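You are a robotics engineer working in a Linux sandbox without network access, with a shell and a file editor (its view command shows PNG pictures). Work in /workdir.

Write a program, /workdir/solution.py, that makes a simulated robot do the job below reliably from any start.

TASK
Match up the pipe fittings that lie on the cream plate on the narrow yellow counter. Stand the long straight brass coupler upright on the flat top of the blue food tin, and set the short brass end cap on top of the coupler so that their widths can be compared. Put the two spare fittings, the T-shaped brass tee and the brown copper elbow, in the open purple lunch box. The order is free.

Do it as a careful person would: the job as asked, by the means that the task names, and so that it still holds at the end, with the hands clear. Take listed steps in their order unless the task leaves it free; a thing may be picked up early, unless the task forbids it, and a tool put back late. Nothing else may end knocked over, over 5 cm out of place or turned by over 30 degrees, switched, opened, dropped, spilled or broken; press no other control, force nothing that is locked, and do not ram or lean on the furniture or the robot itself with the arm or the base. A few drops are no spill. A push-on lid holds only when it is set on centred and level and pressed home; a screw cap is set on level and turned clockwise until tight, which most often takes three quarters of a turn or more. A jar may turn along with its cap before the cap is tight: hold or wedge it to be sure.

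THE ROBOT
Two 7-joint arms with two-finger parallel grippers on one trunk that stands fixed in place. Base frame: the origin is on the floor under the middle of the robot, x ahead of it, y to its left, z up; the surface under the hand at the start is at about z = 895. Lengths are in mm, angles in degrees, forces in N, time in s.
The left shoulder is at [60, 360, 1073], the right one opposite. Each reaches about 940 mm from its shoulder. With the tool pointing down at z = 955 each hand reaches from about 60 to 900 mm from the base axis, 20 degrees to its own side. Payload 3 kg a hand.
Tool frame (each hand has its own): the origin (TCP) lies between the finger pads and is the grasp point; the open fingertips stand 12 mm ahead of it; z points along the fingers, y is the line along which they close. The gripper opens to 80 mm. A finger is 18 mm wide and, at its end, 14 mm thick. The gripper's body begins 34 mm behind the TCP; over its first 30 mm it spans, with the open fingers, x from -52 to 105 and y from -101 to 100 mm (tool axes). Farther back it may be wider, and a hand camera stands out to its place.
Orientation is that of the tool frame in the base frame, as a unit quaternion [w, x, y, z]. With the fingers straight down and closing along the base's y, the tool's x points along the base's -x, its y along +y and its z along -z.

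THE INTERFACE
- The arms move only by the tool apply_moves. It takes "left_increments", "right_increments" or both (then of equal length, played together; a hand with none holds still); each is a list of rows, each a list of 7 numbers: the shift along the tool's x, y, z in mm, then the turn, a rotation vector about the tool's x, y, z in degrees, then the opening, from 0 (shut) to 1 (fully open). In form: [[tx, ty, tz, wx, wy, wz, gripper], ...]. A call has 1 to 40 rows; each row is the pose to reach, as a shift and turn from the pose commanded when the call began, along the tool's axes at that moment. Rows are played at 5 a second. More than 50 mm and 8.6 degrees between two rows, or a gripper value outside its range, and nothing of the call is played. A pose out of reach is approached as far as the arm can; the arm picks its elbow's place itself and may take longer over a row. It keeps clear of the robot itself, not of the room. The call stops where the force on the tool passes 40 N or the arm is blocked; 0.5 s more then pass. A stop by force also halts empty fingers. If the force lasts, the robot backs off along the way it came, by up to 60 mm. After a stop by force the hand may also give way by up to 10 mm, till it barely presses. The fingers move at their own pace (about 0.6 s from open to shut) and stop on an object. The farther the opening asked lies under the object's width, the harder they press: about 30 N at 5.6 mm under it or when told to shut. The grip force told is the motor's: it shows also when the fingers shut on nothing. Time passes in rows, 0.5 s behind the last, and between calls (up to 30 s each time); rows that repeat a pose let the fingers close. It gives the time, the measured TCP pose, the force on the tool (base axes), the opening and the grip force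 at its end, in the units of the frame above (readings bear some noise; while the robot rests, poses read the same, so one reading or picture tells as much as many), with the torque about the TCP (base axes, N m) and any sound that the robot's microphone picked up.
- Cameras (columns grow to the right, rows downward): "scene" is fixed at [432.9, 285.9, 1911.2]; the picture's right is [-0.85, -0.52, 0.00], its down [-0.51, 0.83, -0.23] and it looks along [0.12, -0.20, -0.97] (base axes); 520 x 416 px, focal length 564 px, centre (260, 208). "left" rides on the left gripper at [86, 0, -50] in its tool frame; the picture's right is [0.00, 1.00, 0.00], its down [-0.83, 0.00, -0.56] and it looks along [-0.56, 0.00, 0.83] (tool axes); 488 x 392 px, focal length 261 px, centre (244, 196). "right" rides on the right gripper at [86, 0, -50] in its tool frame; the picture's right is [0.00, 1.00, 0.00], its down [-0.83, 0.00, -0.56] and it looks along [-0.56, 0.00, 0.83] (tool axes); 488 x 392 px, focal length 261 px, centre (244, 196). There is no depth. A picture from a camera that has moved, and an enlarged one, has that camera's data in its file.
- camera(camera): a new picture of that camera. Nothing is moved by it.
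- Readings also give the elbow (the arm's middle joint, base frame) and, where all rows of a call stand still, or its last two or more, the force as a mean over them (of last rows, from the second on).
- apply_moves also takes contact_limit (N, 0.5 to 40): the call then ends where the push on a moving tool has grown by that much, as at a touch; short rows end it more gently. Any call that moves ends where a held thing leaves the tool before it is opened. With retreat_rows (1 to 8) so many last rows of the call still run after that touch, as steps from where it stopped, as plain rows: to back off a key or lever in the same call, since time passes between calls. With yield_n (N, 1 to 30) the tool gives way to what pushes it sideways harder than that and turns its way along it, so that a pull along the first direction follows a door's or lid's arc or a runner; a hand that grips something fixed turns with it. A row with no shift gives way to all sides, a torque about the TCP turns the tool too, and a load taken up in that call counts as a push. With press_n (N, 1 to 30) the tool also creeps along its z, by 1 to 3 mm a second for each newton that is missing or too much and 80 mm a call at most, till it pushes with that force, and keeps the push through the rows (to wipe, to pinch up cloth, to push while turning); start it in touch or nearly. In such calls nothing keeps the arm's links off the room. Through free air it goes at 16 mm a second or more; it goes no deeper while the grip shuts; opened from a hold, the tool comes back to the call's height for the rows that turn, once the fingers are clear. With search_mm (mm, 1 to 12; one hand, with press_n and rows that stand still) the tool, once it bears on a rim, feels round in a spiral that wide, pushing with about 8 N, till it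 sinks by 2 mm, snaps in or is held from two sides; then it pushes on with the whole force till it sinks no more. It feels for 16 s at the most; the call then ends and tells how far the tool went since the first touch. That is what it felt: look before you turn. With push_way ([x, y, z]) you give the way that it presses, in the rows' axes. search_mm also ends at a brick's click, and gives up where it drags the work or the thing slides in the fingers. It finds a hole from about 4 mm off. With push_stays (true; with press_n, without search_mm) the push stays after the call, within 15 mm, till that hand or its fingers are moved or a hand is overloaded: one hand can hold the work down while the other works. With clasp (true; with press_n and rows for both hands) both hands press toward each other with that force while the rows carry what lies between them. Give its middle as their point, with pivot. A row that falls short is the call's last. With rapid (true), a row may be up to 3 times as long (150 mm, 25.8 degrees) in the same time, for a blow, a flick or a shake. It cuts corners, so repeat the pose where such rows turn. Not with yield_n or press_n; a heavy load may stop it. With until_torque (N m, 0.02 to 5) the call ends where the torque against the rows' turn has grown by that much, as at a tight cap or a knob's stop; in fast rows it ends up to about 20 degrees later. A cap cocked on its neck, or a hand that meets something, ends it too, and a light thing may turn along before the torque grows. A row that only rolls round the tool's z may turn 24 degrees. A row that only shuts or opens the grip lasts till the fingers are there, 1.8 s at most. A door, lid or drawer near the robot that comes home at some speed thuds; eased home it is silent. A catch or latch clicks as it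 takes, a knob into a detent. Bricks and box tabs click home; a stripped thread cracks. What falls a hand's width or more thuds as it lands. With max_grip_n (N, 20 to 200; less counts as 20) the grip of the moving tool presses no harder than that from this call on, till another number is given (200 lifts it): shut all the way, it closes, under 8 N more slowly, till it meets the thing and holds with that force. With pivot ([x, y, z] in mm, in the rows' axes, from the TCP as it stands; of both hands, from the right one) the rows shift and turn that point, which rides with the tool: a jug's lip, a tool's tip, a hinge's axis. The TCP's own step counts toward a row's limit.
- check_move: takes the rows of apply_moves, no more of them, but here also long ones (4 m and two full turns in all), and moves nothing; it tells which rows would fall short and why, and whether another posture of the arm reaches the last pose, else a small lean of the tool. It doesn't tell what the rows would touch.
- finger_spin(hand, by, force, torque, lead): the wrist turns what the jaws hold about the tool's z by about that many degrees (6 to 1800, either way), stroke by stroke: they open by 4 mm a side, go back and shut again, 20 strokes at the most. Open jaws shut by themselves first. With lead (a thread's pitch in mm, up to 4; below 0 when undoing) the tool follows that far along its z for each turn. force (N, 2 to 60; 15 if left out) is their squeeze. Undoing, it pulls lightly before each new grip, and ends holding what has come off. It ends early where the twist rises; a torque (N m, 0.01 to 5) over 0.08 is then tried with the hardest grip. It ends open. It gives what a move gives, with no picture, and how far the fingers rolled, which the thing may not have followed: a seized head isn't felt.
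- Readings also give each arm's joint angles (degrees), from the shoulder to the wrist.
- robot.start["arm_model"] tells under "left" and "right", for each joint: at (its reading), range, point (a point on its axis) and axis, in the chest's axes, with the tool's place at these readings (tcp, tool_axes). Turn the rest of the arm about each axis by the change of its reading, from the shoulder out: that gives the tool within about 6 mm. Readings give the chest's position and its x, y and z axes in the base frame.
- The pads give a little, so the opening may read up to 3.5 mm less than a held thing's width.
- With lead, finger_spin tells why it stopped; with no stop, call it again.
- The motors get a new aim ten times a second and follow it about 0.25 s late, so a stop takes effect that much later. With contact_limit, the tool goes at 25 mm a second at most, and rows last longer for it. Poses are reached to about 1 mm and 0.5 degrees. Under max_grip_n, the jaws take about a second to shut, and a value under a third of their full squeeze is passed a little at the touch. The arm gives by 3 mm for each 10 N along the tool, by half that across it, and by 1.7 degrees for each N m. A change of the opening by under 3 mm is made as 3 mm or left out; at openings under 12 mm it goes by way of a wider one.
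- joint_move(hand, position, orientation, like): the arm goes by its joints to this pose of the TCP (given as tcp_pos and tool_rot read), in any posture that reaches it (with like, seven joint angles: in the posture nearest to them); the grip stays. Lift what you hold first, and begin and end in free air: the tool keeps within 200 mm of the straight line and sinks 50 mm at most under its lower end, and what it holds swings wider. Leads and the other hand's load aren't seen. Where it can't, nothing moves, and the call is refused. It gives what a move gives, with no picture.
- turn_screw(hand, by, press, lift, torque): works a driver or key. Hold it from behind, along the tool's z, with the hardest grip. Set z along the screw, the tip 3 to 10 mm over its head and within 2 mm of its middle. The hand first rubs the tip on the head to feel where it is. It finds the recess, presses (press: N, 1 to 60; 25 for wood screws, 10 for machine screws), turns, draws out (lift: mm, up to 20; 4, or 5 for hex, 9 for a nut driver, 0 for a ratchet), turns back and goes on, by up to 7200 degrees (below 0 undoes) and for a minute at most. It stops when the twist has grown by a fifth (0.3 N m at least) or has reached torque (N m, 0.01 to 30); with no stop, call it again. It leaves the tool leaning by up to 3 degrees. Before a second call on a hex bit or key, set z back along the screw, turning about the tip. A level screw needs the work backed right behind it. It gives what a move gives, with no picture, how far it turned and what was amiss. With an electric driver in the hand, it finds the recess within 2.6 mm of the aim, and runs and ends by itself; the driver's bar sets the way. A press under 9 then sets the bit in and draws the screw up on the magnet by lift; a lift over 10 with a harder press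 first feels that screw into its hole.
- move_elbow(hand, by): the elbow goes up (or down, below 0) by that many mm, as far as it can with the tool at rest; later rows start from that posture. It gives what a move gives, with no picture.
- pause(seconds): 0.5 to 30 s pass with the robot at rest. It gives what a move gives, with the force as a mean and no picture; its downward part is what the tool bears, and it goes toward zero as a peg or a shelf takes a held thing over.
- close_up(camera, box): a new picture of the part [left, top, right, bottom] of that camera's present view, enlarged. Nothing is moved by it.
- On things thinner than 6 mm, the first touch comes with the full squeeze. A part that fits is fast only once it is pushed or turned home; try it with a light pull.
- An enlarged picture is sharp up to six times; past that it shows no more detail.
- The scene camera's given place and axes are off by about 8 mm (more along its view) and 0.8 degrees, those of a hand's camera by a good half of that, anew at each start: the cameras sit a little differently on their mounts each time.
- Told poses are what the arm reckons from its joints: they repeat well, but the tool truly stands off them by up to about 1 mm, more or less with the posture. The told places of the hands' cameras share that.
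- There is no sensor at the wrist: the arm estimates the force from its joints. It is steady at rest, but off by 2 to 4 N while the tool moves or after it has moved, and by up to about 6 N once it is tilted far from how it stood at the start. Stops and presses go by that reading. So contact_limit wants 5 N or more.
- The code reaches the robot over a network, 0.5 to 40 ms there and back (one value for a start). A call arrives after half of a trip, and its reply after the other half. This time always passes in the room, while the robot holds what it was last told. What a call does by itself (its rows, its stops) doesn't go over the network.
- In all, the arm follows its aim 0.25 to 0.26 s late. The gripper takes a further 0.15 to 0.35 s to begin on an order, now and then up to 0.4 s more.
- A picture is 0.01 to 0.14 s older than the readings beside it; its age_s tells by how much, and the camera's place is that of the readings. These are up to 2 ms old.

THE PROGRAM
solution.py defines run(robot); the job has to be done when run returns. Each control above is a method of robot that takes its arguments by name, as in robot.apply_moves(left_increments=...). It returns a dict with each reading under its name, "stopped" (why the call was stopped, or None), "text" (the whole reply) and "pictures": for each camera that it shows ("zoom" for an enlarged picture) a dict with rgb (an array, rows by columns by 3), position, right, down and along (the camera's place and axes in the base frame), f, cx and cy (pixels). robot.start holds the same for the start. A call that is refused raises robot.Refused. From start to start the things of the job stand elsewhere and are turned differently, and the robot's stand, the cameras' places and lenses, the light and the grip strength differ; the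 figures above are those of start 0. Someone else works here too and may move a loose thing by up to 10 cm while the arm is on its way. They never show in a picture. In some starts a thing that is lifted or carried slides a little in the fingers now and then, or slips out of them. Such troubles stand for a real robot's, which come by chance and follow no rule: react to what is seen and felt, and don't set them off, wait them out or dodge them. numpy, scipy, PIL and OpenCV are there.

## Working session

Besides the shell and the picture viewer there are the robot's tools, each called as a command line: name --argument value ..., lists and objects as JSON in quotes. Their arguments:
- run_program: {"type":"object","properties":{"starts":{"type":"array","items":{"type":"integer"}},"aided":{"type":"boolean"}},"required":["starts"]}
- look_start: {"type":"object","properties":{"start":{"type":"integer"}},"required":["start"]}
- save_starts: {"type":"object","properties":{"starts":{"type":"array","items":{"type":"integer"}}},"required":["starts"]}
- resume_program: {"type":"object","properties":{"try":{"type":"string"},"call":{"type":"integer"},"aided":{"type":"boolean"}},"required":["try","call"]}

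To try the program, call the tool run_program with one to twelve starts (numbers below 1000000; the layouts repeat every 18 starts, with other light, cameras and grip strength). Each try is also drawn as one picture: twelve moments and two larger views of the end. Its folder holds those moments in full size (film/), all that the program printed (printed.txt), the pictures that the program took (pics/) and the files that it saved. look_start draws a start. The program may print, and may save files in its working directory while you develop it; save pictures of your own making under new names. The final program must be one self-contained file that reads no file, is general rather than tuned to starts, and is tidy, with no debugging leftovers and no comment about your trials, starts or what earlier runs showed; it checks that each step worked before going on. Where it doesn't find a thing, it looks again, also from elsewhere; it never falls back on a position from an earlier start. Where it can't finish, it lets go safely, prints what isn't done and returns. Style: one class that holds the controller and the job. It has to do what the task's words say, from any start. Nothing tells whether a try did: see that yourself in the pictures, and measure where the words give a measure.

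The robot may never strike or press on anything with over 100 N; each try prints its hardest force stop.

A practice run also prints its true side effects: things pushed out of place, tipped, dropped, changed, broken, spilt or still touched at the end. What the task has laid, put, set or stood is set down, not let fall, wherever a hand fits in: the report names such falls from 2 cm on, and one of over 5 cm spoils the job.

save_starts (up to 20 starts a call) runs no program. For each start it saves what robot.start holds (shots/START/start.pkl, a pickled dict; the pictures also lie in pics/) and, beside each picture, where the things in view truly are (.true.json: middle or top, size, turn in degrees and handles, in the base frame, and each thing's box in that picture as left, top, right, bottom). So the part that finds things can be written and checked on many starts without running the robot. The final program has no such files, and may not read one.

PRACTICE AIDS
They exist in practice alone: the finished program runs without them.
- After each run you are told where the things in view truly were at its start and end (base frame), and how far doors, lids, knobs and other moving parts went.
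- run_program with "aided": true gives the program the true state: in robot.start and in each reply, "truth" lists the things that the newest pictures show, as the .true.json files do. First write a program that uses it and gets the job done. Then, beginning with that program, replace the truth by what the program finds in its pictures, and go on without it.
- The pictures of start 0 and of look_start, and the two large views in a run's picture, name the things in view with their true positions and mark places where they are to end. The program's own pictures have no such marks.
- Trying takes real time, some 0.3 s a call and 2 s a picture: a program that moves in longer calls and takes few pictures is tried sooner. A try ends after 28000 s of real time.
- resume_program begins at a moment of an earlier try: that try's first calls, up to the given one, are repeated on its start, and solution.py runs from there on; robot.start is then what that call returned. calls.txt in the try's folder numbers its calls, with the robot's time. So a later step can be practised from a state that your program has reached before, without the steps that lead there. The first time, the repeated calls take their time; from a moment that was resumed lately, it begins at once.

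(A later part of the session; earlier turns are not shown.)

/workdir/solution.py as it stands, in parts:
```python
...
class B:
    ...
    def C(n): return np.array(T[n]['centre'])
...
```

run_program --starts '[6,7,8,9,10,11,12,13,14,15,16,17]' --aided true

```text
start 6: the program ran to its end; ended at 81 s after 97 calls; force stops 0; side effects: none; picture: runs/006_start6/film.png
truly, at the start (base frame, mm): pipe coupler middle [665.0, 90.0, 921.0], turned 0.0 degrees; food tin middle [693.0, -203.0, 945.0], turned 87.0 degrees; pipe cap middle [585.0, 90.0, 909.0], turned 2.0 degrees; pipe tee middle [598.0, 22.0, 911.0], turned 0.0 degrees; lunch box middle [633.0, 386.0, 919.0], turned -178.0 degrees; pipe elbow middle [661.0, 20.0, 909.0], turned 0.0 degrees; right hutch door middle [765.0, -368.0, 1199.0], slid to 0.0 (shut 0.0, open 500.0); left hutch door middle [776.0, 197.0, 1199.0], slid to 0.0 (shut 0.0, open 500.0); shelf cloth middle [801.0, -74.0, 1506.0], its own corners [[736.0, -135.0, 1438.0], [907.0, -141.0, 1521.0], [914.0, -20.0, 1521.0], [740.0, -16.0, 1443.0]], 80% lying open; water carboy middle [624.0, -565.0, 1110.0], turned -75.0 degrees; enamel plate middle [624.0, 50.0, 907.0], turned 0.0 degrees
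truly, at the end (base frame, mm): pipe coupler middle [694.0, -203.0, 1016.0], turned -30.0 degrees; food tin middle [693.0, -203.0, 945.0], turned 87.0 degrees; pipe cap middle [694.0, -203.0, 1046.0], turned 32.0 degrees; pipe tee middle [634.0, 361.0, 910.0], turned 0.0 degrees; lunch box middle [633.0, 386.0, 919.0], turned -178.0 degrees; pipe elbow middle [632.0, 410.0, 908.0], turned 0.0 degrees; right hutch door middle [765.0, -368.0, 1199.0], slid to 0.0 (shut 0.0, open 500.0); water carboy middle [624.0, -565.0, 1110.0], turned -75.0 degrees; left hutch door middle [776.0, 197.0, 1199.0], slid to 0.0 (shut 0.0, open 500.0); dish paste tub middle [705.0, 562.0, 968.0], turned -70.0 degrees; enamel plate middle [625.0, 49.0, 907.0], turned 0.0 degrees; dish soap bottle middle [785.0, 588.0, 1026.0], turned 0.0 degrees
truly, parts that move: right hutch door slides from 0 (shut) to 500 (open) mm: 0 at the start, 0 to 0 on the way, 0 at the end; left hutch door slides from 0 (shut) to 500 (open) mm: 0 at the start, 0 to 0 on the way, 0 at the end; counter drawer slides from 0 (shut) to 312 (open) mm: 45 at the start, 45 to 45 on the way, 45 at the end

start 7: the program ran to its end; ended at 83 s after 97 calls; force stops 0; side effects: none; picture: runs/006_start7/film.png
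truly, at the start (base frame, mm): pipe coupler middle [715.0, 40.0, 921.0], turned 0.0 degrees; food tin middle [590.0, -171.0, 946.0], turned 89.0 degrees; pipe cap middle [635.0, 40.0, 909.0], turned 2.0 degrees; pipe tee middle [648.0, -28.0, 911.0], turned 0.0 degrees; lunch box middle [698.0, 281.0, 919.0], turned 173.0 degrees; pipe elbow middle [711.0, -30.0, 909.0], turned 0.0 degrees; left hutch door middle [826.0, 147.0, 1199.0], slid to 0.0 (shut 0.0, open 500.0); right hutch door middle [815.0, -418.0, 1199.0], slid to 0.0 (shut 0.0, open 500.0); enamel plate middle [674.0, 0.0, 907.0], turned 0.0 degrees; dish paste tub middle [755.0, 512.0, 968.0], turned -70.0 degrees; shelf cloth middle [851.0, -124.0, 1506.0], its own corners [[786.0, -185.0, 1438.0], [957.0, -191.0, 1521.0], [964.0, -70.0, 1521.0], [790.0, -66.0, 1443.0]], 80% lying open; water carboy middle [674.0, -615.0, 1110.0], turned -75.0 degrees
truly, at the end (base frame, mm): pipe coupler middle [591.0, -170.0, 1017.0], turned -30.0 degrees; food tin middle [590.0, -171.0, 946.0], turned 89.0 degrees; pipe cap middle [591.0, -171.0, 1047.0], turned 29.0 degrees; pipe tee middle [695.0, 256.0, 910.0], turned 0.0 degrees; lunch box middle [698.0, 281.0, 919.0], turned 173.0 degrees; pipe elbow middle [701.0, 306.0, 908.0], turned 0.0 degrees; right hutch door middle [815.0, -418.0, 1199.0], slid to 0.0 (shut 0.0, open 500.0); water carboy middle [674.0, -615.0, 1110.0], turned -75.0 degrees; left hutch door middle [826.0, 147.0, 1199.0], slid to 0.0 (shut 0.0, open 500.0); dish paste tub middle [755.0, 512.0, 968.0], turned -70.0 degrees; dish soap bottle middle [835.0, 538.0, 1026.0], turned 0.0 degrees
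truly, parts that move: left hutch door slides from 0 (shut) to 500 (open) mm: 0 at the start, 0 to 0 on the way, 0 at the end; right hutch door slides from 0 (shut) to 500 (open) mm: 0 at the start, 0 to 0 on the way, 0 at the end; counter drawer slides from 0 (shut) to 312 (open) mm: 45 at the start, 45 to 45 on the way, 45 at the end

start 8: the program ran to its end; ended at 82 s after 97 calls; force stops 0; side effects: none; picture: runs/006_start8/film.png
truly, at the start (base frame, mm): pipe coupler middle [665.0, 40.0, 921.0], turned 0.0 degrees; food tin middle [633.0, -226.0, 945.0], turned 179.0 degrees; pipe cap middle [585.0, 40.0, 909.0], turned 2.0 degrees; pipe tee middle [598.0, -28.0, 911.0], turned 0.0 degrees; lunch box middle [604.0, 245.0, 919.0], turned 154.0 degrees; pipe elbow middle [661.0, -30.0, 909.0], turned 0.0 degrees; right hutch door middle [765.0, -418.0, 1199.0], slid to 0.0 (shut 0.0, open 500.0); left hutch door middle [776.0, 147.0, 1199.0], slid to 0.0 (shut 0.0, open 500.0); enamel plate middle [624.0, 0.0, 907.0], turned 0.0 degrees; water carboy middle [624.0, -615.0, 1110.0], turned -75.0 degrees; dish paste tub middle [705.0, 512.0, 968.0], turned -70.0 degrees; dish soap bottle middle [785.0, 538.0, 1026.0], turned 0.0 degrees
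truly, at the end (base frame, mm): pipe coupler middle [633.0, -225.0, 1016.0], turned -30.0 degrees; food tin middle [633.0, -226.0, 945.0], turned 179.0 degrees; pipe cap middle [633.0, -225.0, 1046.0], turned 29.0 degrees; pipe tee middle [594.0, 222.0, 910.0], turned 0.0 degrees; lunch box middle [604.0, 245.0, 919.0], turned 154.0 degrees; pipe elbow middle [617.0, 267.0, 908.0], turned 1.0 degrees; right hutch door middle [765.0, -418.0, 1199.0], slid to 0.0 (shut 0.0, open 500.0); water carboy middle [624.0, -615.0, 1110.0], turned -75.0 degrees; left hutch door middle [776.0, 147.0, 1199.0], slid to 0.0 (shut 0.0, open 500.0); dish paste tub middle [705.0, 512.0, 968.0], turned -70.0 degrees; dish soap bottle middle [785.0, 538.0, 1026.0], turned 0.0 degrees
truly, parts that move: right hutch door slides from 0 (shut) to 500 (open) mm: 0 at the start, 0 to 0 on the way, 0 at the end; left hutch door slides from 0 (shut) to 500 (open) mm: 0 at the start, 0 to 0 on the way, 0 at the end; counter drawer slides from 0 (shut) to 312 (open) mm: 45 at the start, 45 to 45 on the way, 45 at the end

start 9: the program ran to its end; ended at 85 s after 97 calls; force stops 0; side effects: none; picture: runs/006_start9/film.png
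truly, at the start (base frame, mm): pipe coupler middle [715.0, 40.0, 921.0], turned 0.0 degrees; food tin middle [708.0, -269.0, 945.0], turned 121.0 degrees; pipe cap middle [635.0, 40.0, 909.0], turned 2.0 degrees; pipe tee middle [648.0, -28.0, 911.0], turned 0.0 degrees; lunch box middle [654.0, 298.0, 919.0], turned 37.0 degrees; pipe elbow middle [711.0, -30.0, 909.0], turned 0.0 degrees; left hutch door middle [826.0, 147.0, 1199.0], slid to 0.0 (shut 0.0, open 500.0); enamel plate middle [674.0, 0.0, 907.0], turned 0.0 degrees; right hutch door middle [815.0, -418.0, 1199.0], slid to 0.0 (shut 0.0, open 500.0); dish paste tub middle [755.0, 512.0, 968.0], turned -70.0 degrees; shelf cloth middle [851.0, -124.0, 1506.0], its own corners [[786.0, -185.0, 1438.0], [957.0, -191.0, 1521.0], [964.0, -70.0, 1521.0], [790.0, -66.0, 1443.0]], 80% lying open; dish soap bottle middle [835.0, 538.0, 1026.0], turned 0.0 degrees
truly, at the end (base frame, mm): pipe coupler middle [708.0, -270.0, 1016.0], turned -30.0 degrees; food tin middle [708.0, -269.0, 945.0], turned 121.0 degrees; pipe cap middle [708.0, -271.0, 1046.0], turned 30.0 degrees; pipe tee middle [639.0, 318.0, 910.0], turned 0.0 degrees; lunch box middle [654.0, 298.0, 919.0], turned 37.0 degrees; pipe elbow middle [669.0, 279.0, 908.0], turned 0.0 degrees; right hutch door middle [815.0, -418.0, 1199.0], slid to 0.0 (shut 0.0, open 500.0); water carboy middle [674.0, -615.0, 1110.0], turned -75.0 degrees; dish paste tub middle [755.0, 512.0, 968.0], turned -70.0 degrees; left hutch door middle [826.0, 147.0, 1199.0], slid to 0.0 (shut 0.0, open 500.0); dish soap bottle middle [835.0, 538.0, 1026.0], turned 0.0 degrees
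truly, parts that move: left hutch door slides from 0 (shut) to 500 (open) mm: 0 at the start, 0 to 0 on the way, 0 at the end; right hutch door slides from 0 (shut) to 500 (open) mm: 0 at the start, 0 to 0 on the way, 0 at the end; counter drawer slides from 0 (shut) to 312 (open) mm: 45 at the start, 45 to 45 on the way, 45 at the end
SLID 14.9 over pipe tee [ 2. -0. 10.] [ 3. -0. 15.] at [630.0, 317.0, 985.0] tilt 0 op 40.3 None

start 10: the program ran to its end; ended at 84 s after 97 calls; force stops 0; side effects: none; picture: runs/006_start10/film.png
truly, at the start (base frame, mm): pipe coupler middle [715.0, 90.0, 921.0], turned 0.0 degrees; food tin middle [739.0, -140.0, 945.0], turned 54.0 degrees; pipe cap middle [635.0, 90.0, 909.0], turned 2.0 degrees; pipe tee middle [648.0, 22.0, 911.0], turned 0.0 degrees; lunch box middle [658.0, 341.0, 920.0], turned 58.0 degrees; pipe elbow middle [711.0, 20.0, 909.0], turned 0.0 degrees; right hutch door middle [815.0, -368.0, 1199.0], slid to 0.0 (shut 0.0, open 500.0); left hutch door middle [826.0, 197.0, 1199.0], slid to 0.0 (shut 0.0, open 500.0); water carboy middle [674.0, -565.0, 1110.0], turned -75.0 degrees; enamel plate middle [674.0, 50.0, 907.0], turned 0.0 degrees; shelf cloth middle [851.0, -74.0, 1506.0], its own corners [[786.0, -135.0, 1438.0], [957.0, -141.0, 1521.0], [964.0, -20.0, 1521.0], [790.0, -16.0, 1443.0]], 80% lying open
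truly, at the end (base frame, mm): pipe coupler middle [739.0, -140.0, 1016.0], turned -30.0 degrees; food tin middle [739.0, -140.0, 945.0], turned 54.0 degrees; pipe cap middle [739.0, -140.0, 1046.0], turned 30.0 degrees; pipe tee middle [635.0, 355.0, 911.0], turned -2.0 degrees; lunch box middle [658.0, 341.0, 920.0], turned 58.0 degrees; pipe elbow middle [679.0, 328.0, 909.0], turned 0.0 degrees; water carboy middle [674.0, -565.0, 1110.0], turned -75.0 degrees; right hutch door middle [815.0, -368.0, 1199.0], slid to 0.0 (shut 0.0, open 500.0); left hutch door middle [826.0, 197.0, 1199.0], slid to 0.0 (shut 0.0, open 500.0); dish paste tub middle [755.0, 562.0, 968.0], turned -70.0 degrees; enamel plate middle [674.0, 50.0, 907.0], turned 0.0 degrees
truly, parts that move: right hutch door slides from 0 (shut) to 500 (open) mm: 0 at the start, 0 to 0 on the way, 0 at the end; left hutch door slides from 0 (shut) to 500 (open) mm: 0 at the start, 0 to 0 on the way, 0 at the end; counter drawer slides from 0 (shut) to 312 (open) mm: 45 at the start, 45 to 45 on the way, 45 at the end

start 11: the program ran to its end; ended at 82 s after 97 calls; force stops 0; side effects: none; picture: runs/006_start11/film.png
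truly, at the start (base frame, mm): pipe coupler middle [715.0, 40.0, 921.0], turned 0.0 degrees; food tin middle [690.0, -324.0, 945.0], turned 145.0 degrees; pipe cap middle [635.0, 40.0, 909.0], turned 2.0 degrees; pipe tee middle [648.0, -28.0, 911.0], turned 0.0 degrees; lunch box middle [649.0, 218.0, 920.0], turned -77.0 degrees; pipe elbow middle [711.0, -30.0, 909.0], turned 0.0 degrees; left hutch door middle [826.0, 147.0, 1199.0], slid to 0.0 (shut 0.0, open 500.0); right hutch door middle [815.0, -418.0, 1199.0], slid to 0.0 (shut 0.0, open 500.0); enamel plate middle [674.0, 0.0, 907.0], turned 0.0 degrees; water carboy middle [674.0, -615.0, 1110.0], turned -75.0 degrees; shelf cloth middle [851.0, -124.0, 1506.0], its own corners [[786.0, -185.0, 1438.0], [957.0, -191.0, 1521.0], [964.0, -70.0, 1521.0], [790.0, -66.0, 1443.0]], 80% lying open
truly, at the end (base frame, mm): pipe coupler middle [690.0, -324.0, 1016.0], turned -30.0 degrees; food tin middle [690.0, -324.0, 945.0], turned 145.0 degrees; pipe cap middle [690.0, -324.0, 1046.0], turned 30.0 degrees; pipe tee middle [673.0, 224.0, 910.0], turned 1.0 degrees; lunch box middle [649.0, 218.0, 920.0], turned -77.0 degrees; pipe elbow middle [625.0, 212.0, 909.0], turned -1.0 degrees; right hutch door middle [815.0, -418.0, 1199.0], slid to 0.0 (shut 0.0, open 500.0); water carboy middle [674.0, -615.0, 1110.0], turned -75.0 degrees; dish paste tub middle [755.0, 512.0, 968.0], turned -70.0 degrees; left hutch door middle [826.0, 147.0, 1199.0], slid to 0.0 (shut 0.0, open 500.0); dish soap bottle middle [835.0, 538.0, 1026.0], turned 0.0 degrees
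truly, parts that move: left hutch door slides from 0 (shut) to 500 (open) mm: 0 at the start, 0 to 0 on the way, 0 at the end; right hutch door slides from 0 (shut) to 500 (open) mm: 0 at the start, 0 to 0 on the way, 0 at the end; counter drawer slides from 0 (shut) to 312 (open) mm: 45 at the start, 45 to 45 on the way, 45 at the end

start 12: the program ran to its end; ended at 82 s after 97 calls; force stops 0; side effects: none; picture: runs/006_start12/film.png
truly, at the start (base frame, mm): pipe coupler middle [715.0, 40.0, 921.0], turned 0.0 degrees; food tin middle [679.0, -237.0, 945.0], turned 144.0 degrees; pipe cap middle [635.0, 40.0, 909.0], turned 2.0 degrees; pipe tee middle [648.0, -28.0, 911.0], turned 0.0 degrees; lunch box middle [720.0, 277.0, 919.0], turned -5.0 degrees; pipe elbow middle [711.0, -30.0, 909.0], turned 0.0 degrees; left hutch door middle [826.0, 147.0, 1199.0], slid to 0.0 (shut 0.0, open 500.0); right hutch door middle [815.0, -418.0, 1199.0], slid to 0.0 (shut 0.0, open 500.0); enamel plate middle [674.0, 0.0, 907.0], turned 0.0 degrees; dish paste tub middle [755.0, 512.0, 968.0], turned -70.0 degrees; shelf cloth middle [851.0, -124.0, 1506.0], its own corners [[786.0, -185.0, 1438.0], [957.0, -191.0, 1521.0], [964.0, -70.0, 1521.0], [790.0, -66.0, 1443.0]], 80% lying open; dish soap bottle middle [835.0, 538.0, 1026.0], turned 0.0 degrees; water carboy middle [674.0, -615.0, 1110.0], turned -75.0 degrees
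truly, at the end (base frame, mm): pipe coupler middle [678.0, -237.0, 1016.0], turned -30.0 degrees; food tin middle [679.0, -237.0, 945.0], turned 144.0 degrees; pipe cap middle [678.0, -237.0, 1046.0], turned 30.0 degrees; pipe tee middle [722.0, 302.0, 910.0], turned 0.0 degrees; lunch box middle [720.0, 277.0, 919.0], turned -5.0 degrees; pipe elbow middle [718.0, 252.0, 908.0], turned 0.0 degrees; right hutch door middle [815.0, -418.0, 1199.0], slid to 0.0 (shut 0.0, open 500.0); water carboy middle [674.0, -615.0, 1110.0], turned -75.0 degrees; left hutch door middle [826.0, 147.0, 1199.0], slid to 0.0 (shut 0.0, open 500.0)
truly, parts that move: left hutch door slides from 0 (shut) to 500 (open) mm: 0 at the start, 0 to 0 on the way, 0 at the end; right hutch door slides from 0 (shut) to 500 (open) mm: 0 at the start, 0 to 0 on the way, 0 at the end
SLID 10.3 lifted pipe tee [ 2.  1. 10.] [ 3.  1. 16.] at [648.0, -25.0, 955.0] tilt 2 op 40.3 None
SLID 13.5 over pipe tee [ 3.  1. 16.] [ 4.  1. 22.] at [712.0, 303.0, 977.0] tilt 4 op 39.9 None

start 13: the program ran to its end; ended at 85 s after 97 calls; force stops 0; side effects: none; picture: runs/006_start13/film.png
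truly, at the start (base frame, mm): pipe coupler middle [765.0, 40.0, 921.0], turned 0.0 degrees; food tin middle [704.0, -223.0, 945.0], turned -109.0 degrees; pipe cap middle [685.0, 40.0, 909.0], turned 2.0 degrees; pipe tee middle [698.0, -28.0, 911.0], turned 0.0 degrees; lunch box middle [685.0, 261.0, 920.0], turned -31.0 degrees; pipe elbow middle [761.0, -30.0, 909.0], turned 0.0 degrees; right hutch door middle [865.0, -418.0, 1199.0], slid to 0.0 (shut 0.0, open 500.0); left hutch door middle [876.0, 147.0, 1199.0], slid to 0.0 (shut 0.0, open 500.0); enamel plate middle [724.0, 0.0, 907.0], turned 0.0 degrees; shelf cloth middle [901.0, -124.0, 1506.0], its own corners [[836.0, -185.0, 1438.0], [1007.0, -191.0, 1521.0], [1014.0, -70.0, 1521.0], [840.0, -66.0, 1443.0]], 80% lying open; dish paste tub middle [805.0, 512.0, 968.0], turned -70.0 degrees; water carboy middle [724.0, -615.0, 1110.0], turned -75.0 degrees
truly, at the end (base frame, mm): pipe coupler middle [704.0, -223.0, 1016.0], turned -30.0 degrees; food tin middle [704.0, -223.0, 945.0], turned -109.0 degrees; pipe cap middle [705.0, -223.0, 1046.0], turned 30.0 degrees; pipe tee middle [698.0, 283.0, 910.0], turned 0.0 degrees; lunch box middle [685.0, 261.0, 920.0], turned -31.0 degrees; pipe elbow middle [671.0, 240.0, 909.0], turned 1.0 degrees; water carboy middle [724.0, -615.0, 1110.0], turned -75.0 degrees; right hutch door middle [865.0, -418.0, 1199.0], slid to 0.0 (shut 0.0, open 500.0); dish paste tub middle [805.0, 512.0, 968.0], turned -70.0 degrees; left hutch door middle [876.0, 147.0, 1199.0], slid to 0.0 (shut 0.0, open 500.0)
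truly, parts that move: right hutch door slides from 0 (shut) to 500 (open) mm: 0 at the start, 0 to 0 on the way, 0 at the end; left hutch door slides from 0 (shut) to 500 (open) mm: 0 at the start, 0 to 0 on the way, 0 at the end; counter drawer slides from 0 (shut) to 312 (open) mm: 45 at the start, 45 to 45 on the way, 45 at the end
SLID 15.7 over pipe tee [ 2.  0. 11.] [ 3.  1. 16.] at [688.0, 283.0, 983.0] tilt 0 op 40.7 None
SLID 75.6 over pipe cap [ 2.  0. 11.] [ 5. -0. 17.] at [693.0, -223.0, 1078.0] tilt 2 op 26.8 None

start 14: the program ran to its end; ended at 87 s after 97 calls; force stops 0; side effects: none; picture: runs/006_start14/film.png
truly, at the start (base frame, mm): pipe coupler middle [665.0, -10.0, 921.0], turned 0.0 degrees; food tin middle [627.0, -331.0, 945.0], turned -37.0 degrees; pipe cap middle [585.0, -10.0, 909.0], turned 2.0 degrees; pipe tee middle [598.0, -78.0, 911.0], turned 0.0 degrees; lunch box middle [586.0, 236.0, 919.0], turned -3.0 degrees; pipe elbow middle [661.0, -80.0, 909.0], turned 0.0 degrees; right hutch door middle [765.0, -468.0, 1199.0], slid to 0.0 (shut 0.0, open 500.0); left hutch door middle [776.0, 97.0, 1199.0], slid to 0.0 (shut 0.0, open 500.0); shelf cloth middle [801.0, -174.0, 1506.0], its own corners [[736.0, -235.0, 1438.0], [907.0, -241.0, 1521.0], [914.0, -120.0, 1521.0], [740.0, -116.0, 1443.0]], 80% lying open; water carboy middle [624.0, -665.0, 1110.0], turned -75.0 degrees; enamel plate middle [624.0, -50.0, 907.0], turned 0.0 degrees; rolled apron middle [856.0, -186.0, 1546.0], turned 3.0 degrees
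truly, at the end (base frame, mm): pipe coupler middle [627.0, -332.0, 1016.0], turned -30.0 degrees; food tin middle [627.0, -331.0, 945.0], turned -37.0 degrees; pipe cap middle [628.0, -332.0, 1046.0], turned 29.0 degrees; pipe tee middle [588.0, 261.0, 910.0], turned 1.0 degrees; lunch box middle [586.0, 236.0, 919.0], turned -3.0 degrees; pipe elbow middle [585.0, 211.0, 908.0], turned 0.0 degrees; right hutch door middle [765.0, -468.0, 1199.0], slid to 0.0 (shut 0.0, open 500.0); dish paste tub middle [705.0, 462.0, 968.0], turned -70.0 degrees; left hutch door middle [776.0, 97.0, 1199.0], slid to 0.0 (shut 0.0, open 500.0); water carboy middle [624.0, -665.0, 1110.0], turned -75.0 degrees; dish soap bottle middle [785.0, 488.0, 1026.0], turned 0.0 degrees; enamel plate middle [624.0, -50.0, 907.0], turned 0.0 degrees
truly, parts that move: right hutch door slides from 0 (shut) to 500 (open) mm: 0 at the start, 0 to 0 on the way, 0 at the end; left hutch door slides from 0 (shut) to 500 (open) mm: 0 at the start, 0 to 0 on the way, 0 at the end; counter drawer slides from 0 (shut) to 312 (open) mm: 45 at the start, 45 to 45 on the way, 45 at the end

start 15: the program ran to its end; ended at 82 s after 97 calls; force stops 0; side effects: none; picture: runs/006_start15/film.png
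truly, at the start (base frame, mm): pipe coupler middle [765.0, 90.0, 921.0], turned 0.0 degrees; food tin middle [735.0, -171.0, 945.0], turned 4.0 degrees; pipe cap middle [685.0, 90.0, 909.0], turned 2.0 degrees; pipe tee middle [698.0, 22.0, 911.0], turned 0.0 degrees; lunch box middle [716.0, 288.0, 919.0], turned 56.0 degrees; pipe elbow middle [761.0, 20.0, 909.0], turned 0.0 degrees; right hutch door middle [865.0, -368.0, 1199.0], slid to 0.0 (shut 0.0, open 500.0); water carboy middle [724.0, -565.0, 1110.0], turned -75.0 degrees; left hutch door middle [876.0, 197.0, 1199.0], slid to 0.0 (shut 0.0, open 500.0); enamel plate middle [724.0, 50.0, 907.0], turned 0.0 degrees
truly, at the end (base frame, mm): pipe coupler middle [735.0, -171.0, 1016.0], turned -30.0 degrees; food tin middle [735.0, -171.0, 945.0], turned 4.0 degrees; pipe cap middle [735.0, -171.0, 1046.0], turned 30.0 degrees; pipe tee middle [695.0, 302.0, 910.0], turned -2.0 degrees; lunch box middle [718.0, 288.0, 919.0], turned 56.0 degrees; pipe elbow middle [739.0, 274.0, 908.0], turned 0.0 degrees; water carboy middle [724.0, -565.0, 1110.0], turned -75.0 degrees; right hutch door middle [865.0, -368.0, 1199.0], slid to 0.0 (shut 0.0, open 500.0); left hutch door middle [876.0, 197.0, 1199.0], slid to 0.0 (shut 0.0, open 500.0)
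truly, parts that move: right hutch door slides from 0 (shut) to 500 (open) mm: 0 at the start, 0 to 0 on the way, 0 at the end; left hutch door slides from 0 (shut) to 500 (open) mm: 0 at the start, 0 to 0 on the way, 0 at the end; counter drawer slides from 0 (shut) to 312 (open) mm: 45 at the start, 45 to 45 on the way, 45 at the end
SLID 14.9 low pipe tee [ 2. -1. 10.] [ 3. -1. 15.] at [697.0, 302.0, 917.0] tilt 1 op 40.2 None
SLID 72.9 over pipe cap [ 5.  1. 10.] [ 6.  1. 14.] at [721.0, -170.0, 1082.0] tilt 4 op 26.7 None

start 16: the program ran to its end; ended at 82 s after 97 calls; force stops 0; side effects: none; picture: runs/006_start16/film.png
truly, at the start (base frame, mm): pipe coupler middle [765.0, 40.0, 921.0], turned 0.0 degrees; food tin middle [696.0, -324.0, 945.0], turned 1.0 degrees; pipe cap middle [685.0, 40.0, 909.0], turned 2.0 degrees; pipe tee middle [698.0, -28.0, 911.0], turned 0.0 degrees; lunch box middle [667.0, 246.0, 920.0], turned 8.0 degrees; pipe elbow middle [761.0, -30.0, 909.0], turned 0.0 degrees; right hutch door middle [865.0, -418.0, 1199.0], slid to 0.0 (shut 0.0, open 500.0); left hutch door middle [876.0, 147.0, 1199.0], slid to 0.0 (shut 0.0, open 500.0); water carboy middle [724.0, -615.0, 1110.0], turned -75.0 degrees; enamel plate middle [724.0, 0.0, 907.0], turned 0.0 degrees
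truly, at the end (base frame, mm): pipe coupler middle [696.0, -324.0, 1016.0], turned -30.0 degrees; food tin middle [696.0, -324.0, 945.0], turned 1.0 degrees; pipe cap middle [695.0, -323.0, 1046.0], turned 30.0 degrees; pipe tee middle [664.0, 271.0, 911.0], turned 0.0 degrees; lunch box middle [668.0, 246.0, 920.0], turned 8.0 degrees; pipe elbow middle [671.0, 221.0, 908.0], turned 0.0 degrees; water carboy middle [724.0, -615.0, 1110.0], turned -75.0 degrees; right hutch door middle [865.0, -418.0, 1199.0], slid to 0.0 (shut 0.0, open 500.0); dish paste tub middle [805.0, 512.0, 968.0], turned -70.0 degrees; left hutch door middle [876.0, 147.0, 1199.0], slid to 0.0 (shut 0.0, open 500.0)
truly, parts that move: right hutch door slides from 0 (shut) to 500 (open) mm: 0 at the start, 0 to 0 on the way, 0 at the end; left hutch door slides from 0 (shut) to 500 (open) mm: 0 at the start, 0 to 0 on the way, 0 at the end; counter drawer slides from 0 (shut) to 312 (open) mm: 45 at the start, 45 to 45 on the way, 45 at the end
SLID 72.8 over pipe cap [ 4. -0.  9.] [ 5. -0. 15.] at [687.0, -324.0, 1078.0] tilt 2 op 26.6 None

start 17: the program ran to its end; ended at 80 s after 97 calls; force stops 0; side effects: none; picture: runs/006_start17/film.png
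truly, at the start (base frame, mm): pipe coupler middle [715.0, 90.0, 921.0], turned 0.0 degrees; food tin middle [608.0, -214.0, 945.0], turned 20.0 degrees; pipe cap middle [635.0, 90.0, 909.0], turned 2.0 degrees; pipe tee middle [648.0, 22.0, 911.0], turned 0.0 degrees; lunch box middle [670.0, 281.0, 919.0], turned 168.0 degrees; pipe elbow middle [711.0, 20.0, 909.0], turned 0.0 degrees; left hutch door middle [826.0, 197.0, 1199.0], slid to 0.0 (shut 0.0, open 500.0); right hutch door middle [815.0, -368.0, 1199.0], slid to 0.0 (shut 0.0, open 500.0); enamel plate middle [674.0, 50.0, 907.0], turned 0.0 degrees; dish paste tub middle [755.0, 562.0, 968.0], turned -70.0 degrees; water carboy middle [674.0, -565.0, 1110.0], turned -75.0 degrees
truly, at the end (base frame, mm): pipe coupler middle [609.0, -214.0, 1016.0], turned -30.0 degrees; food tin middle [608.0, -214.0, 945.0], turned 20.0 degrees; pipe cap middle [610.0, -213.0, 1046.0], turned 28.0 degrees; pipe tee middle [665.0, 256.0, 910.0], turned 0.0 degrees; lunch box middle [670.0, 281.0, 919.0], turned 168.0 degrees; pipe elbow middle [675.0, 306.0, 908.0], turned -1.0 degrees; water carboy middle [674.0, -565.0, 1110.0], turned -75.0 degrees; right hutch door middle [815.0, -368.0, 1199.0], slid to 0.0 (shut 0.0, open 500.0); left hutch door middle [826.0, 197.0, 1199.0], slid to 0.0 (shut 0.0, open 500.0); dish paste tub middle [755.0, 562.0, 968.0], turned -70.0 degrees; enamel plate middle [675.0, 50.0, 907.0], turned 0.0 degrees
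truly, parts that move: left hutch door slides from 0 (shut) to 500 (open) mm: 0 at the start, 0 to 0 on the way, 0 at the end; right hutch door slides from 0 (shut) to 500 (open) mm: 0 at the start, 0 to 0 on the way, 0 at the end; counter drawer slides from 0 (shut) to 312 (open) mm: 45 at the start, 45 to 45 on the way, 45 at the end
```

```bash
cd /workdir; python3 -c "
import pickle,numpy as np,cv2
ims=[]
for s in (6,8,11,15):
    out=pickle.load(open(f'runs/006_start{s}/out.pkl','rb'))
    if s==6: print([(o['tag'],o['cam'][0]) for o in out])
    f=lambda t,k=0:[o for o in out if o['tag']==t][k]['pic']['rgb'][:,:,::-1]
    ims.append(np.hstack([f('fl',s%2),f('fr',s%2),f('survey',2),f('over',3),f('over',2-s%2*2)]))
cv2.imwrite('pics/z.png',cv2.resize(np.vstack(ims),None,fx=.8,fy=.8,interpolation=cv2.INTER_AREA))
"
```

```text
[('survey', 'l'), ('plate', 'l'), ('fl', 'l'), ('fr', 'l'), ('pre', 'l'), ('pre2', 'l'), ('gripped', 'l'), ('lifted', 'l'), ('overfull', 'l'), ('over', 'l'), ('low', 'l'), ('left', 'l'), ('survey', 'l'), ('pre', 'l'), ('pre2', 'l'), ('gripped', 'l'), ('lifted', 'l'), ('overfull', 'l'), ('over', 'l'), ('low', 'l'), ('left', 'l'), ('survey', 'r'), ('plate', 'r'), ('fl', 'r'), ('fr', 'r'), ('pre', 'r'), ('pre2', 'r'), ('gripped', 'r'), ('lifted', 'r'), ('overfull', 'r'), ('over', 'r'), ('low', 'r'), ('left', 'r'), ('survey', 'r'), ('pre', 'r'), ('pre2', 'r'), ('gripped', 'r'), ('lifted', 'r'), ('overfull', 'r'), ('over', 'r'), ('low', 'r'), ('left', 'r'), ('end', 's')]
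```

View /workdir/pics/z.png

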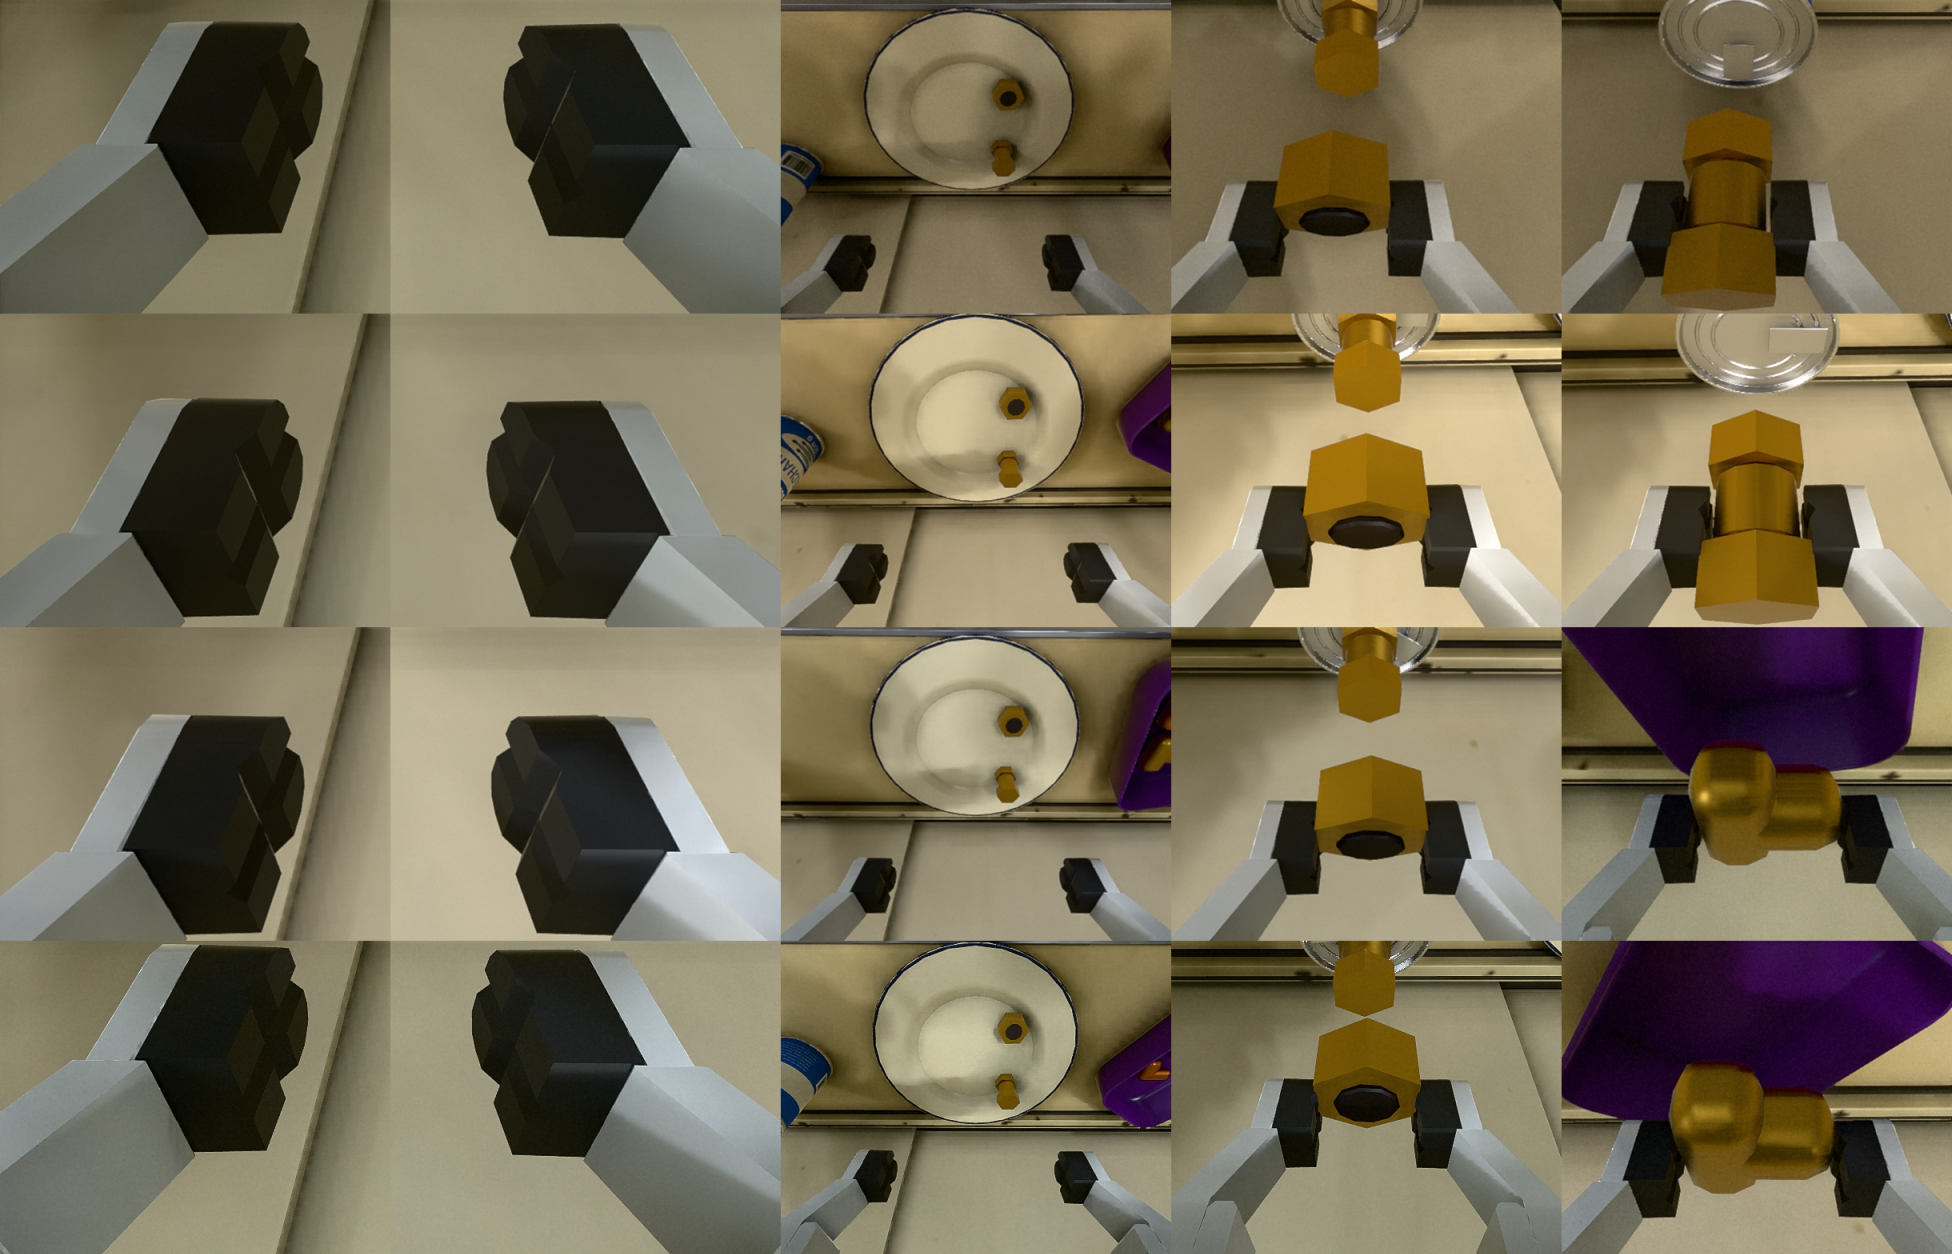

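```bash
cd /workdir; cat > exp/vis.py <<'E'
import numpy as np, cv2, pickle, itertools
from scipy.spatial.transform import Rotation as Rot
from scipy.optimize import least_squares
def prism(n,r,z0,z1,ph=0):
    a=np.radians(ph+np.arange(n)*360/n); return np.array([[r*np.cos(t),r*np.sin(t),z] for z in (z0,z1) for t in a])
def bar(lo,hi,r):
    d=np.array([v for v in itertools.product((-1,0,1),repeat=3) if any(v)],float); 
    lo=np.array(lo,float)+r; hi=np.array(hi,float)-r; pts=[]
    for s in itertools.product((-1,1),repeat=3):
        c=np.where(np.array(s)>0,hi,lo)
        for v in itertools.product((0,1),repeat=3):
            if any(v): u=np.array(v)*s; pts.append(c+r*u/np.linalg.norm(u))
    return np.array(pts)
def shapes(p):
    h=24/3**.5
    return {'pipe coupler':[prism(6,h,-21,-p['neck'],30),prism(12,p['nr'],-p['neck'],p['neck']),prism(6,h,p['neck'],21,30)],
     'pipe cap':[prism(6,28/3**.5,-9,p['ctop'],30)],
     'pipe tee':[bar([-24,-20.5,-11],[24,p['ty'],11],p['tr']),bar([-p['tb'],-10,-p['tz']],[p['tb'],20.5,p['tz']],p['tr2'])],
     'pipe elbow':[bar([-16,-18.5,-9],[p['ex2'],p['ey'],9],p['er']),bar([p['ex'],p['ey2'],-9],[16,18.5,9],p['er'])]}
P0=dict(neck=9,nr=10.5,ctop=9,ty=1.5,tr=7,tb=11,tz=11,tr2=7,ey=-.5,ex=-2,ex2=16,ey2=-18.5,er=6)
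def proj(v,P):
    d=(P-v['position'])@v['R']; return np.c_[v['cx']+v['f']*d[:,0]/d[:,2],v['cy']+v['f']*d[:,1]/d[:,2]]
def view(o,cal=np.zeros(6)):
    p=o['pic']; R=np.c_[p['right'],p['down'],p['along']]
    return dict(position=p['position']+R@cal[:3],R=R@Rot.from_rotvec(np.radians(cal[3:])).as_matrix(),f=p['f'],cx=p['cx'],cy=p['cy'],rgb=p['rgb'])
def sd(hulls,pts):
    out=np.full(len(pts),1e9)
    for q in hulls:
        h=cv2.convexHull(q.astype(np.float32),returnPoints=False)[:,0]; h=q[h]
        e=np.roll(h,-1,0)-h; n=np.c_[e[:,1],-e[:,0]]; n/=np.linalg.norm(n,axis=1)[:,None]+1e-12
        out=np.minimum(out,(pts@n.T-(h*n).sum(1)).max(1))
    return out
def fill(hulls,shape):
    m=np.zeros(shape[:2],np.uint8)
    for q in hulls: cv2.fillConvexPoly(m,np.round((cv2.convexHull(q.astype(np.float32))-.5)*16).astype(np.int32),1,shift=4)
    return m
def tpose(t): return np.array(t['centre']),Rot.from_euler('z',t['yaw'],degrees=True).as_matrix()
def metal(rgb):
    f=cv2.GaussianBlur(rgb.astype(np.float32),(0,0),.8); r,g,b=f[...,0],f[...,1],f[...,2]
    return ((b<.32*r)&(g<1.02*r)&(r>40)).astype(np.uint8)
E
cat > exp/col.py <<'E'
from vis import *
S=shapes(P0)
for s in range(6,18):
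    out=pickle.load(open(f'../runs/006_start{s}/out.pkl','rb'))
    for cam in ('left','right'):
        o=[o for o in out if o['tag']=='plate' and o['cam']==cam][0]; v=view(o); f=cv2.GaussianBlur(v['rgb'].astype(np.float32),(0,0),.8)
        line=f'{s} {cam[0]}'
        for n in ('pipe coupler','pipe tee','pipe elbow'):
            c,R=tpose(o['truth'][n]); m=cv2.erode(fill([proj(v,q@R.T+c) for q in S[n]],f.shape),np.ones((15,15)))&metal(v['rgb'])
            if m.sum()<20: continue
            x=f[m>0]; line+=f" | {n[5:8]} r{np.percentile(x[:,0],[2,50]).round()} g/r{np.percentile(x[:,1]/x[:,0],[2,50,98]).round(2)} b/r{np.percentile(x[:,2]/x[:,0],[50,90]).round(2)}"
        o=[o for o in out if o['tag']=='survey' and o['cam']==cam][0]; v=view(o); f=cv2.GaussianBlur(v['rgb'].astype(np.float32),(0,0),.8)
        pl=np.array(o['truth']['enamel plate']['centre']); g=np.array([[pl[0]+x,pl[1]+y,895] for x in range(-90,100,5) for y in (-135,-128,128,135)]); u=proj(v,g).astype(int).clip(0,391); x=f[u[:,1],u[:,0]]
        print(line,f"| ctr g/r {np.median(x[:,1]/x[:,0]):.2f} b/r {np.percentile(x[:,2]/x[:,0],[5,50]).round(2)}") if cam=='left' or s%3==0 else None
E
cd exp; python3 col.py
```

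```text
6 l | cou r[54. 91.] g/r[0.6  0.73 0.77] b/r[0.02 0.05] | tee r[76. 90.] g/r[0.69 0.73 0.79] b/r[0.02 0.11] | elb r[73. 91.] g/r[0.48 0.5  0.67] b/r[0.02 0.11] | ctr g/r 0.89 b/r [0.44 0.54]
6 r | cou r[ 43. 106.] g/r[0.54 0.68 0.83] b/r[0.03 0.19] | ctr g/r 0.83 b/r [0.25 0.44]
7 l | cou r[ 85. 135.] g/r[0.62 0.72 0.75] b/r[0.06 0.1 ] | tee r[104. 126.] g/r[0.69 0.73 0.78] b/r[0.05 0.17] | elb r[ 94. 129.] g/r[0.43 0.5  0.61] b/r[0.04 0.11] | ctr g/r 0.88 b/r [0.37 0.63]
8 l | cou r[ 66. 108.] g/r[0.61 0.73 0.75] b/r[0.04 0.06] | tee r[ 81. 102.] g/r[0.69 0.73 0.78] b/r[0.03 0.11] | elb r[ 76. 105.] g/r[0.43 0.5  0.54] b/r[0.02 0.05] | ctr g/r 0.89 b/r [0.37 0.58]
9 l | cou r[92. 98.] g/r[0.69 0.71 0.73] b/r[0.03 0.06] | tee r[80. 96.] g/r[0.67 0.71 0.76] b/r[0.03 0.08] | elb r[84. 98.] g/r[0.43 0.49 0.58] b/r[0.03 0.06] | ctr g/r 0.86 b/r [0.38 0.56]
9 r | cou r[ 76. 112.] g/r[0.58 0.69 0.72] b/r[0.04 0.07] | ctr g/r 0.82 b/r [0.39 0.5 ]
10 l | cou r[ 67. 101.] g/r[0.65 0.75 0.77] b/r[0.03 0.06] | tee r[84. 99.] g/r[0.72 0.75 0.81] b/r[0.04 0.16] | elb r[ 69. 100.] g/r[0.43 0.51 0.64] b/r[0.03 0.09] | ctr g/r 0.91 b/r [0.35 0.6 ]
11 l | cou r[56. 91.] g/r[0.61 0.73 0.77] b/r[0.03 0.08] | tee r[74. 90.] g/r[0.7  0.74 0.8 ] b/r[0.04 0.14] | elb r[62. 91.] g/r[0.41 0.5  0.63] b/r[0.03 0.09] | ctr g/r 0.89 b/r [0.49 0.57]
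12 l | cou r[ 65. 110.] g/r[0.62 0.73 0.75] b/r[0.03 0.05] | tee r[ 85. 103.] g/r[0.7  0.74 0.79] b/r[0.03 0.13] | elb r[ 76. 106.] g/r[0.42 0.5  0.58] b/r[0.02 0.05] | ctr g/r 0.88 b/r [0.33 0.56]
12 r | cou r[ 66. 114.] g/r[0.58 0.7  0.72] b/r[0.03 0.06] | ctr g/r 0.83 b/r [0.31 0.48]
13 l | cou r[ 69. 111.] g/r[0.6  0.71 0.75] b/r[0.03 0.08] | tee r[ 90. 107.] g/r[0.67 0.72 0.77] b/r[0.03 0.15] | elb r[ 78. 109.] g/r[0.41 0.49 0.63] b/r[0.02 0.07] | ctr g/r 0.87 b/r [0.32 0.6 ]
14 l | cou r[ 59. 103.] g/r[0.58 0.71 0.73] b/r[0.02 0.05] | tee r[ 84. 100.] g/r[0.68 0.72 0.76] b/r[0.02 0.07] | elb r[ 75. 104.] g/r[0.42 0.49 0.53] b/r[0.01 0.04] | ctr g/r 0.86 b/r [0.34 0.52]
15 l | cou r[ 68. 119.] g/r[0.6  0.72 0.74] b/r[0.04 0.08] | tee r[ 96. 117.] g/r[0.7  0.73 0.78] b/r[0.05 0.17] | elb r[ 78. 113.] g/r[0.41 0.5  0.67] b/r[0.03 0.1 ] | ctr g/r 0.88 b/r [0.35 0.58]
15 r | cou r[ 63. 105.] g/r[0.62 0.74 0.77] b/r[0.03 0.07] | ctr g/r 0.88 b/r [0.36 0.51]
16 l | cou r[60. 93.] g/r[0.6  0.71 0.76] b/r[0.03 0.08] | tee r[75. 92.] g/r[0.66 0.71 0.77] b/r[0.03 0.13] | elb r[57. 93.] g/r[0.39 0.48 0.71] b/r[0.02 0.09] | ctr g/r 0.87 b/r [0.44 0.58]
17 l | cou r[53. 87.] g/r[0.62 0.75 0.76] b/r[0.02 0.04] | tee r[70. 87.] g/r[0.7  0.75 0.81] b/r[0.03 0.13] | elb r[64. 88.] g/r[0.43 0.51 0.61] b/r[0.02 0.05] | ctr g/r 0.90 b/r [0.32 0.53]
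```

```bash
cd /workdir/exp; sed -i 's/b<.32\*r/b<.24*r/' vis.py; cat > fitshape.py <<'E'
from vis import *
NAMES=['pipe coupler','pipe cap','pipe tee','pipe elbow']
def contour(rgb):
    m=metal(rgb); m=cv2.morphologyEx(m,cv2.MORPH_OPEN,np.ones((5,5)))
    cs=[c[:,0] for c in cv2.findContours(m,cv2.RETR_EXTERNAL,cv2.CHAIN_APPROX_NONE)[0] if cv2.contourArea(c)>500]
    c=np.vstack(cs); c=c[(c[:,0]>1)&(c[:,1]>1)&(c[:,0]<486)&(c[:,1]<390)]
    return c[::4]+.5
out=[o for o in pickle.load(open('../runs/005_start9/out.pkl','rb')) if o['tag']=='obj']
T=out[0]['truth']; C=[contour(o['pic']['rgb']) for o in out]; K=list(P0)
def hulls(x,i):
    S=shapes(dict(zip(K,x[:len(K)]))); y=x[len(K):]; cal=y[:6].copy(); cal[:3]+=y[15+3*i:18+3*i]; v=view(out[i],cal); H=[]
    for k,n in enumerate(NAMES):
        c,R=tpose(T[n]); c=c+[y[6+2*k],y[7+2*k],0]; H+=[proj(v,q@R.T+c) for q in S[n]]
    return H
def res(x,sc):
    y=x[len(K):]
    return np.concatenate([sd(hulls(x,i),C[i])+y[14] for i in range(len(out))]+[y[6:14]*5,y[15:]*3,(x[:len(K)]-x0[:len(K)])*.3])
x0=np.r_[list(P0.values()),np.zeros(15+3*len(out))]; x=x0.copy()
for sc in (10,3,1): x=least_squares(res,x,args=(sc,),loss='cauchy',f_scale=sc,max_nfev=15).x
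print(dict(zip(K,x[:len(K)].round(2).tolist()))); y=x[len(K):]; print(y[:6].round(2),y[6:14].round(2),y[14].round(2),y[15:].reshape(-1,3).std(0)); r=res(x,1); print(np.percentile(np.abs(r),[50,90]))
ims=[]
for i in (0,2,4,6,7,8):
    im=out[i]['pic']['rgb'][:,:,::-1].copy(); m=fill(hulls(x,i),im.shape); cv2.drawContours(im,cv2.findContours(m,0,1)[0],-1,(255,0,255),1); ims.append(im)
cv2.imwrite('../pics/z.png',np.vstack([np.hstack(ims[:3]),np.hstack(ims[3:])]))
E
time python3 fitshape.py
```

```text
{'neck': 9.36, 'nr': 10.26, 'ctop': 7.36, 'ty': 0.85, 'tr': 7.23, 'tb': 11.02, 'tz': 11.2, 'tr2': 7.72, 'ey': -1.04, 'ex': -1.33, 'ex2': 16.0, 'ey2': -18.58, 'er': 6.44}
[ 1.17  7.7  -2.13 -0.23  0.07 -0.22] [ 1.52  2.03 -0.06  1.93 -0.12  0.01  1.62 -0.01] 1.8 [0.82316219 0.61651492 0.94171302]
[0.79051685 7.93339098]
real	0m33.075s
user	0m37.265s
sys	0m0.060s
```

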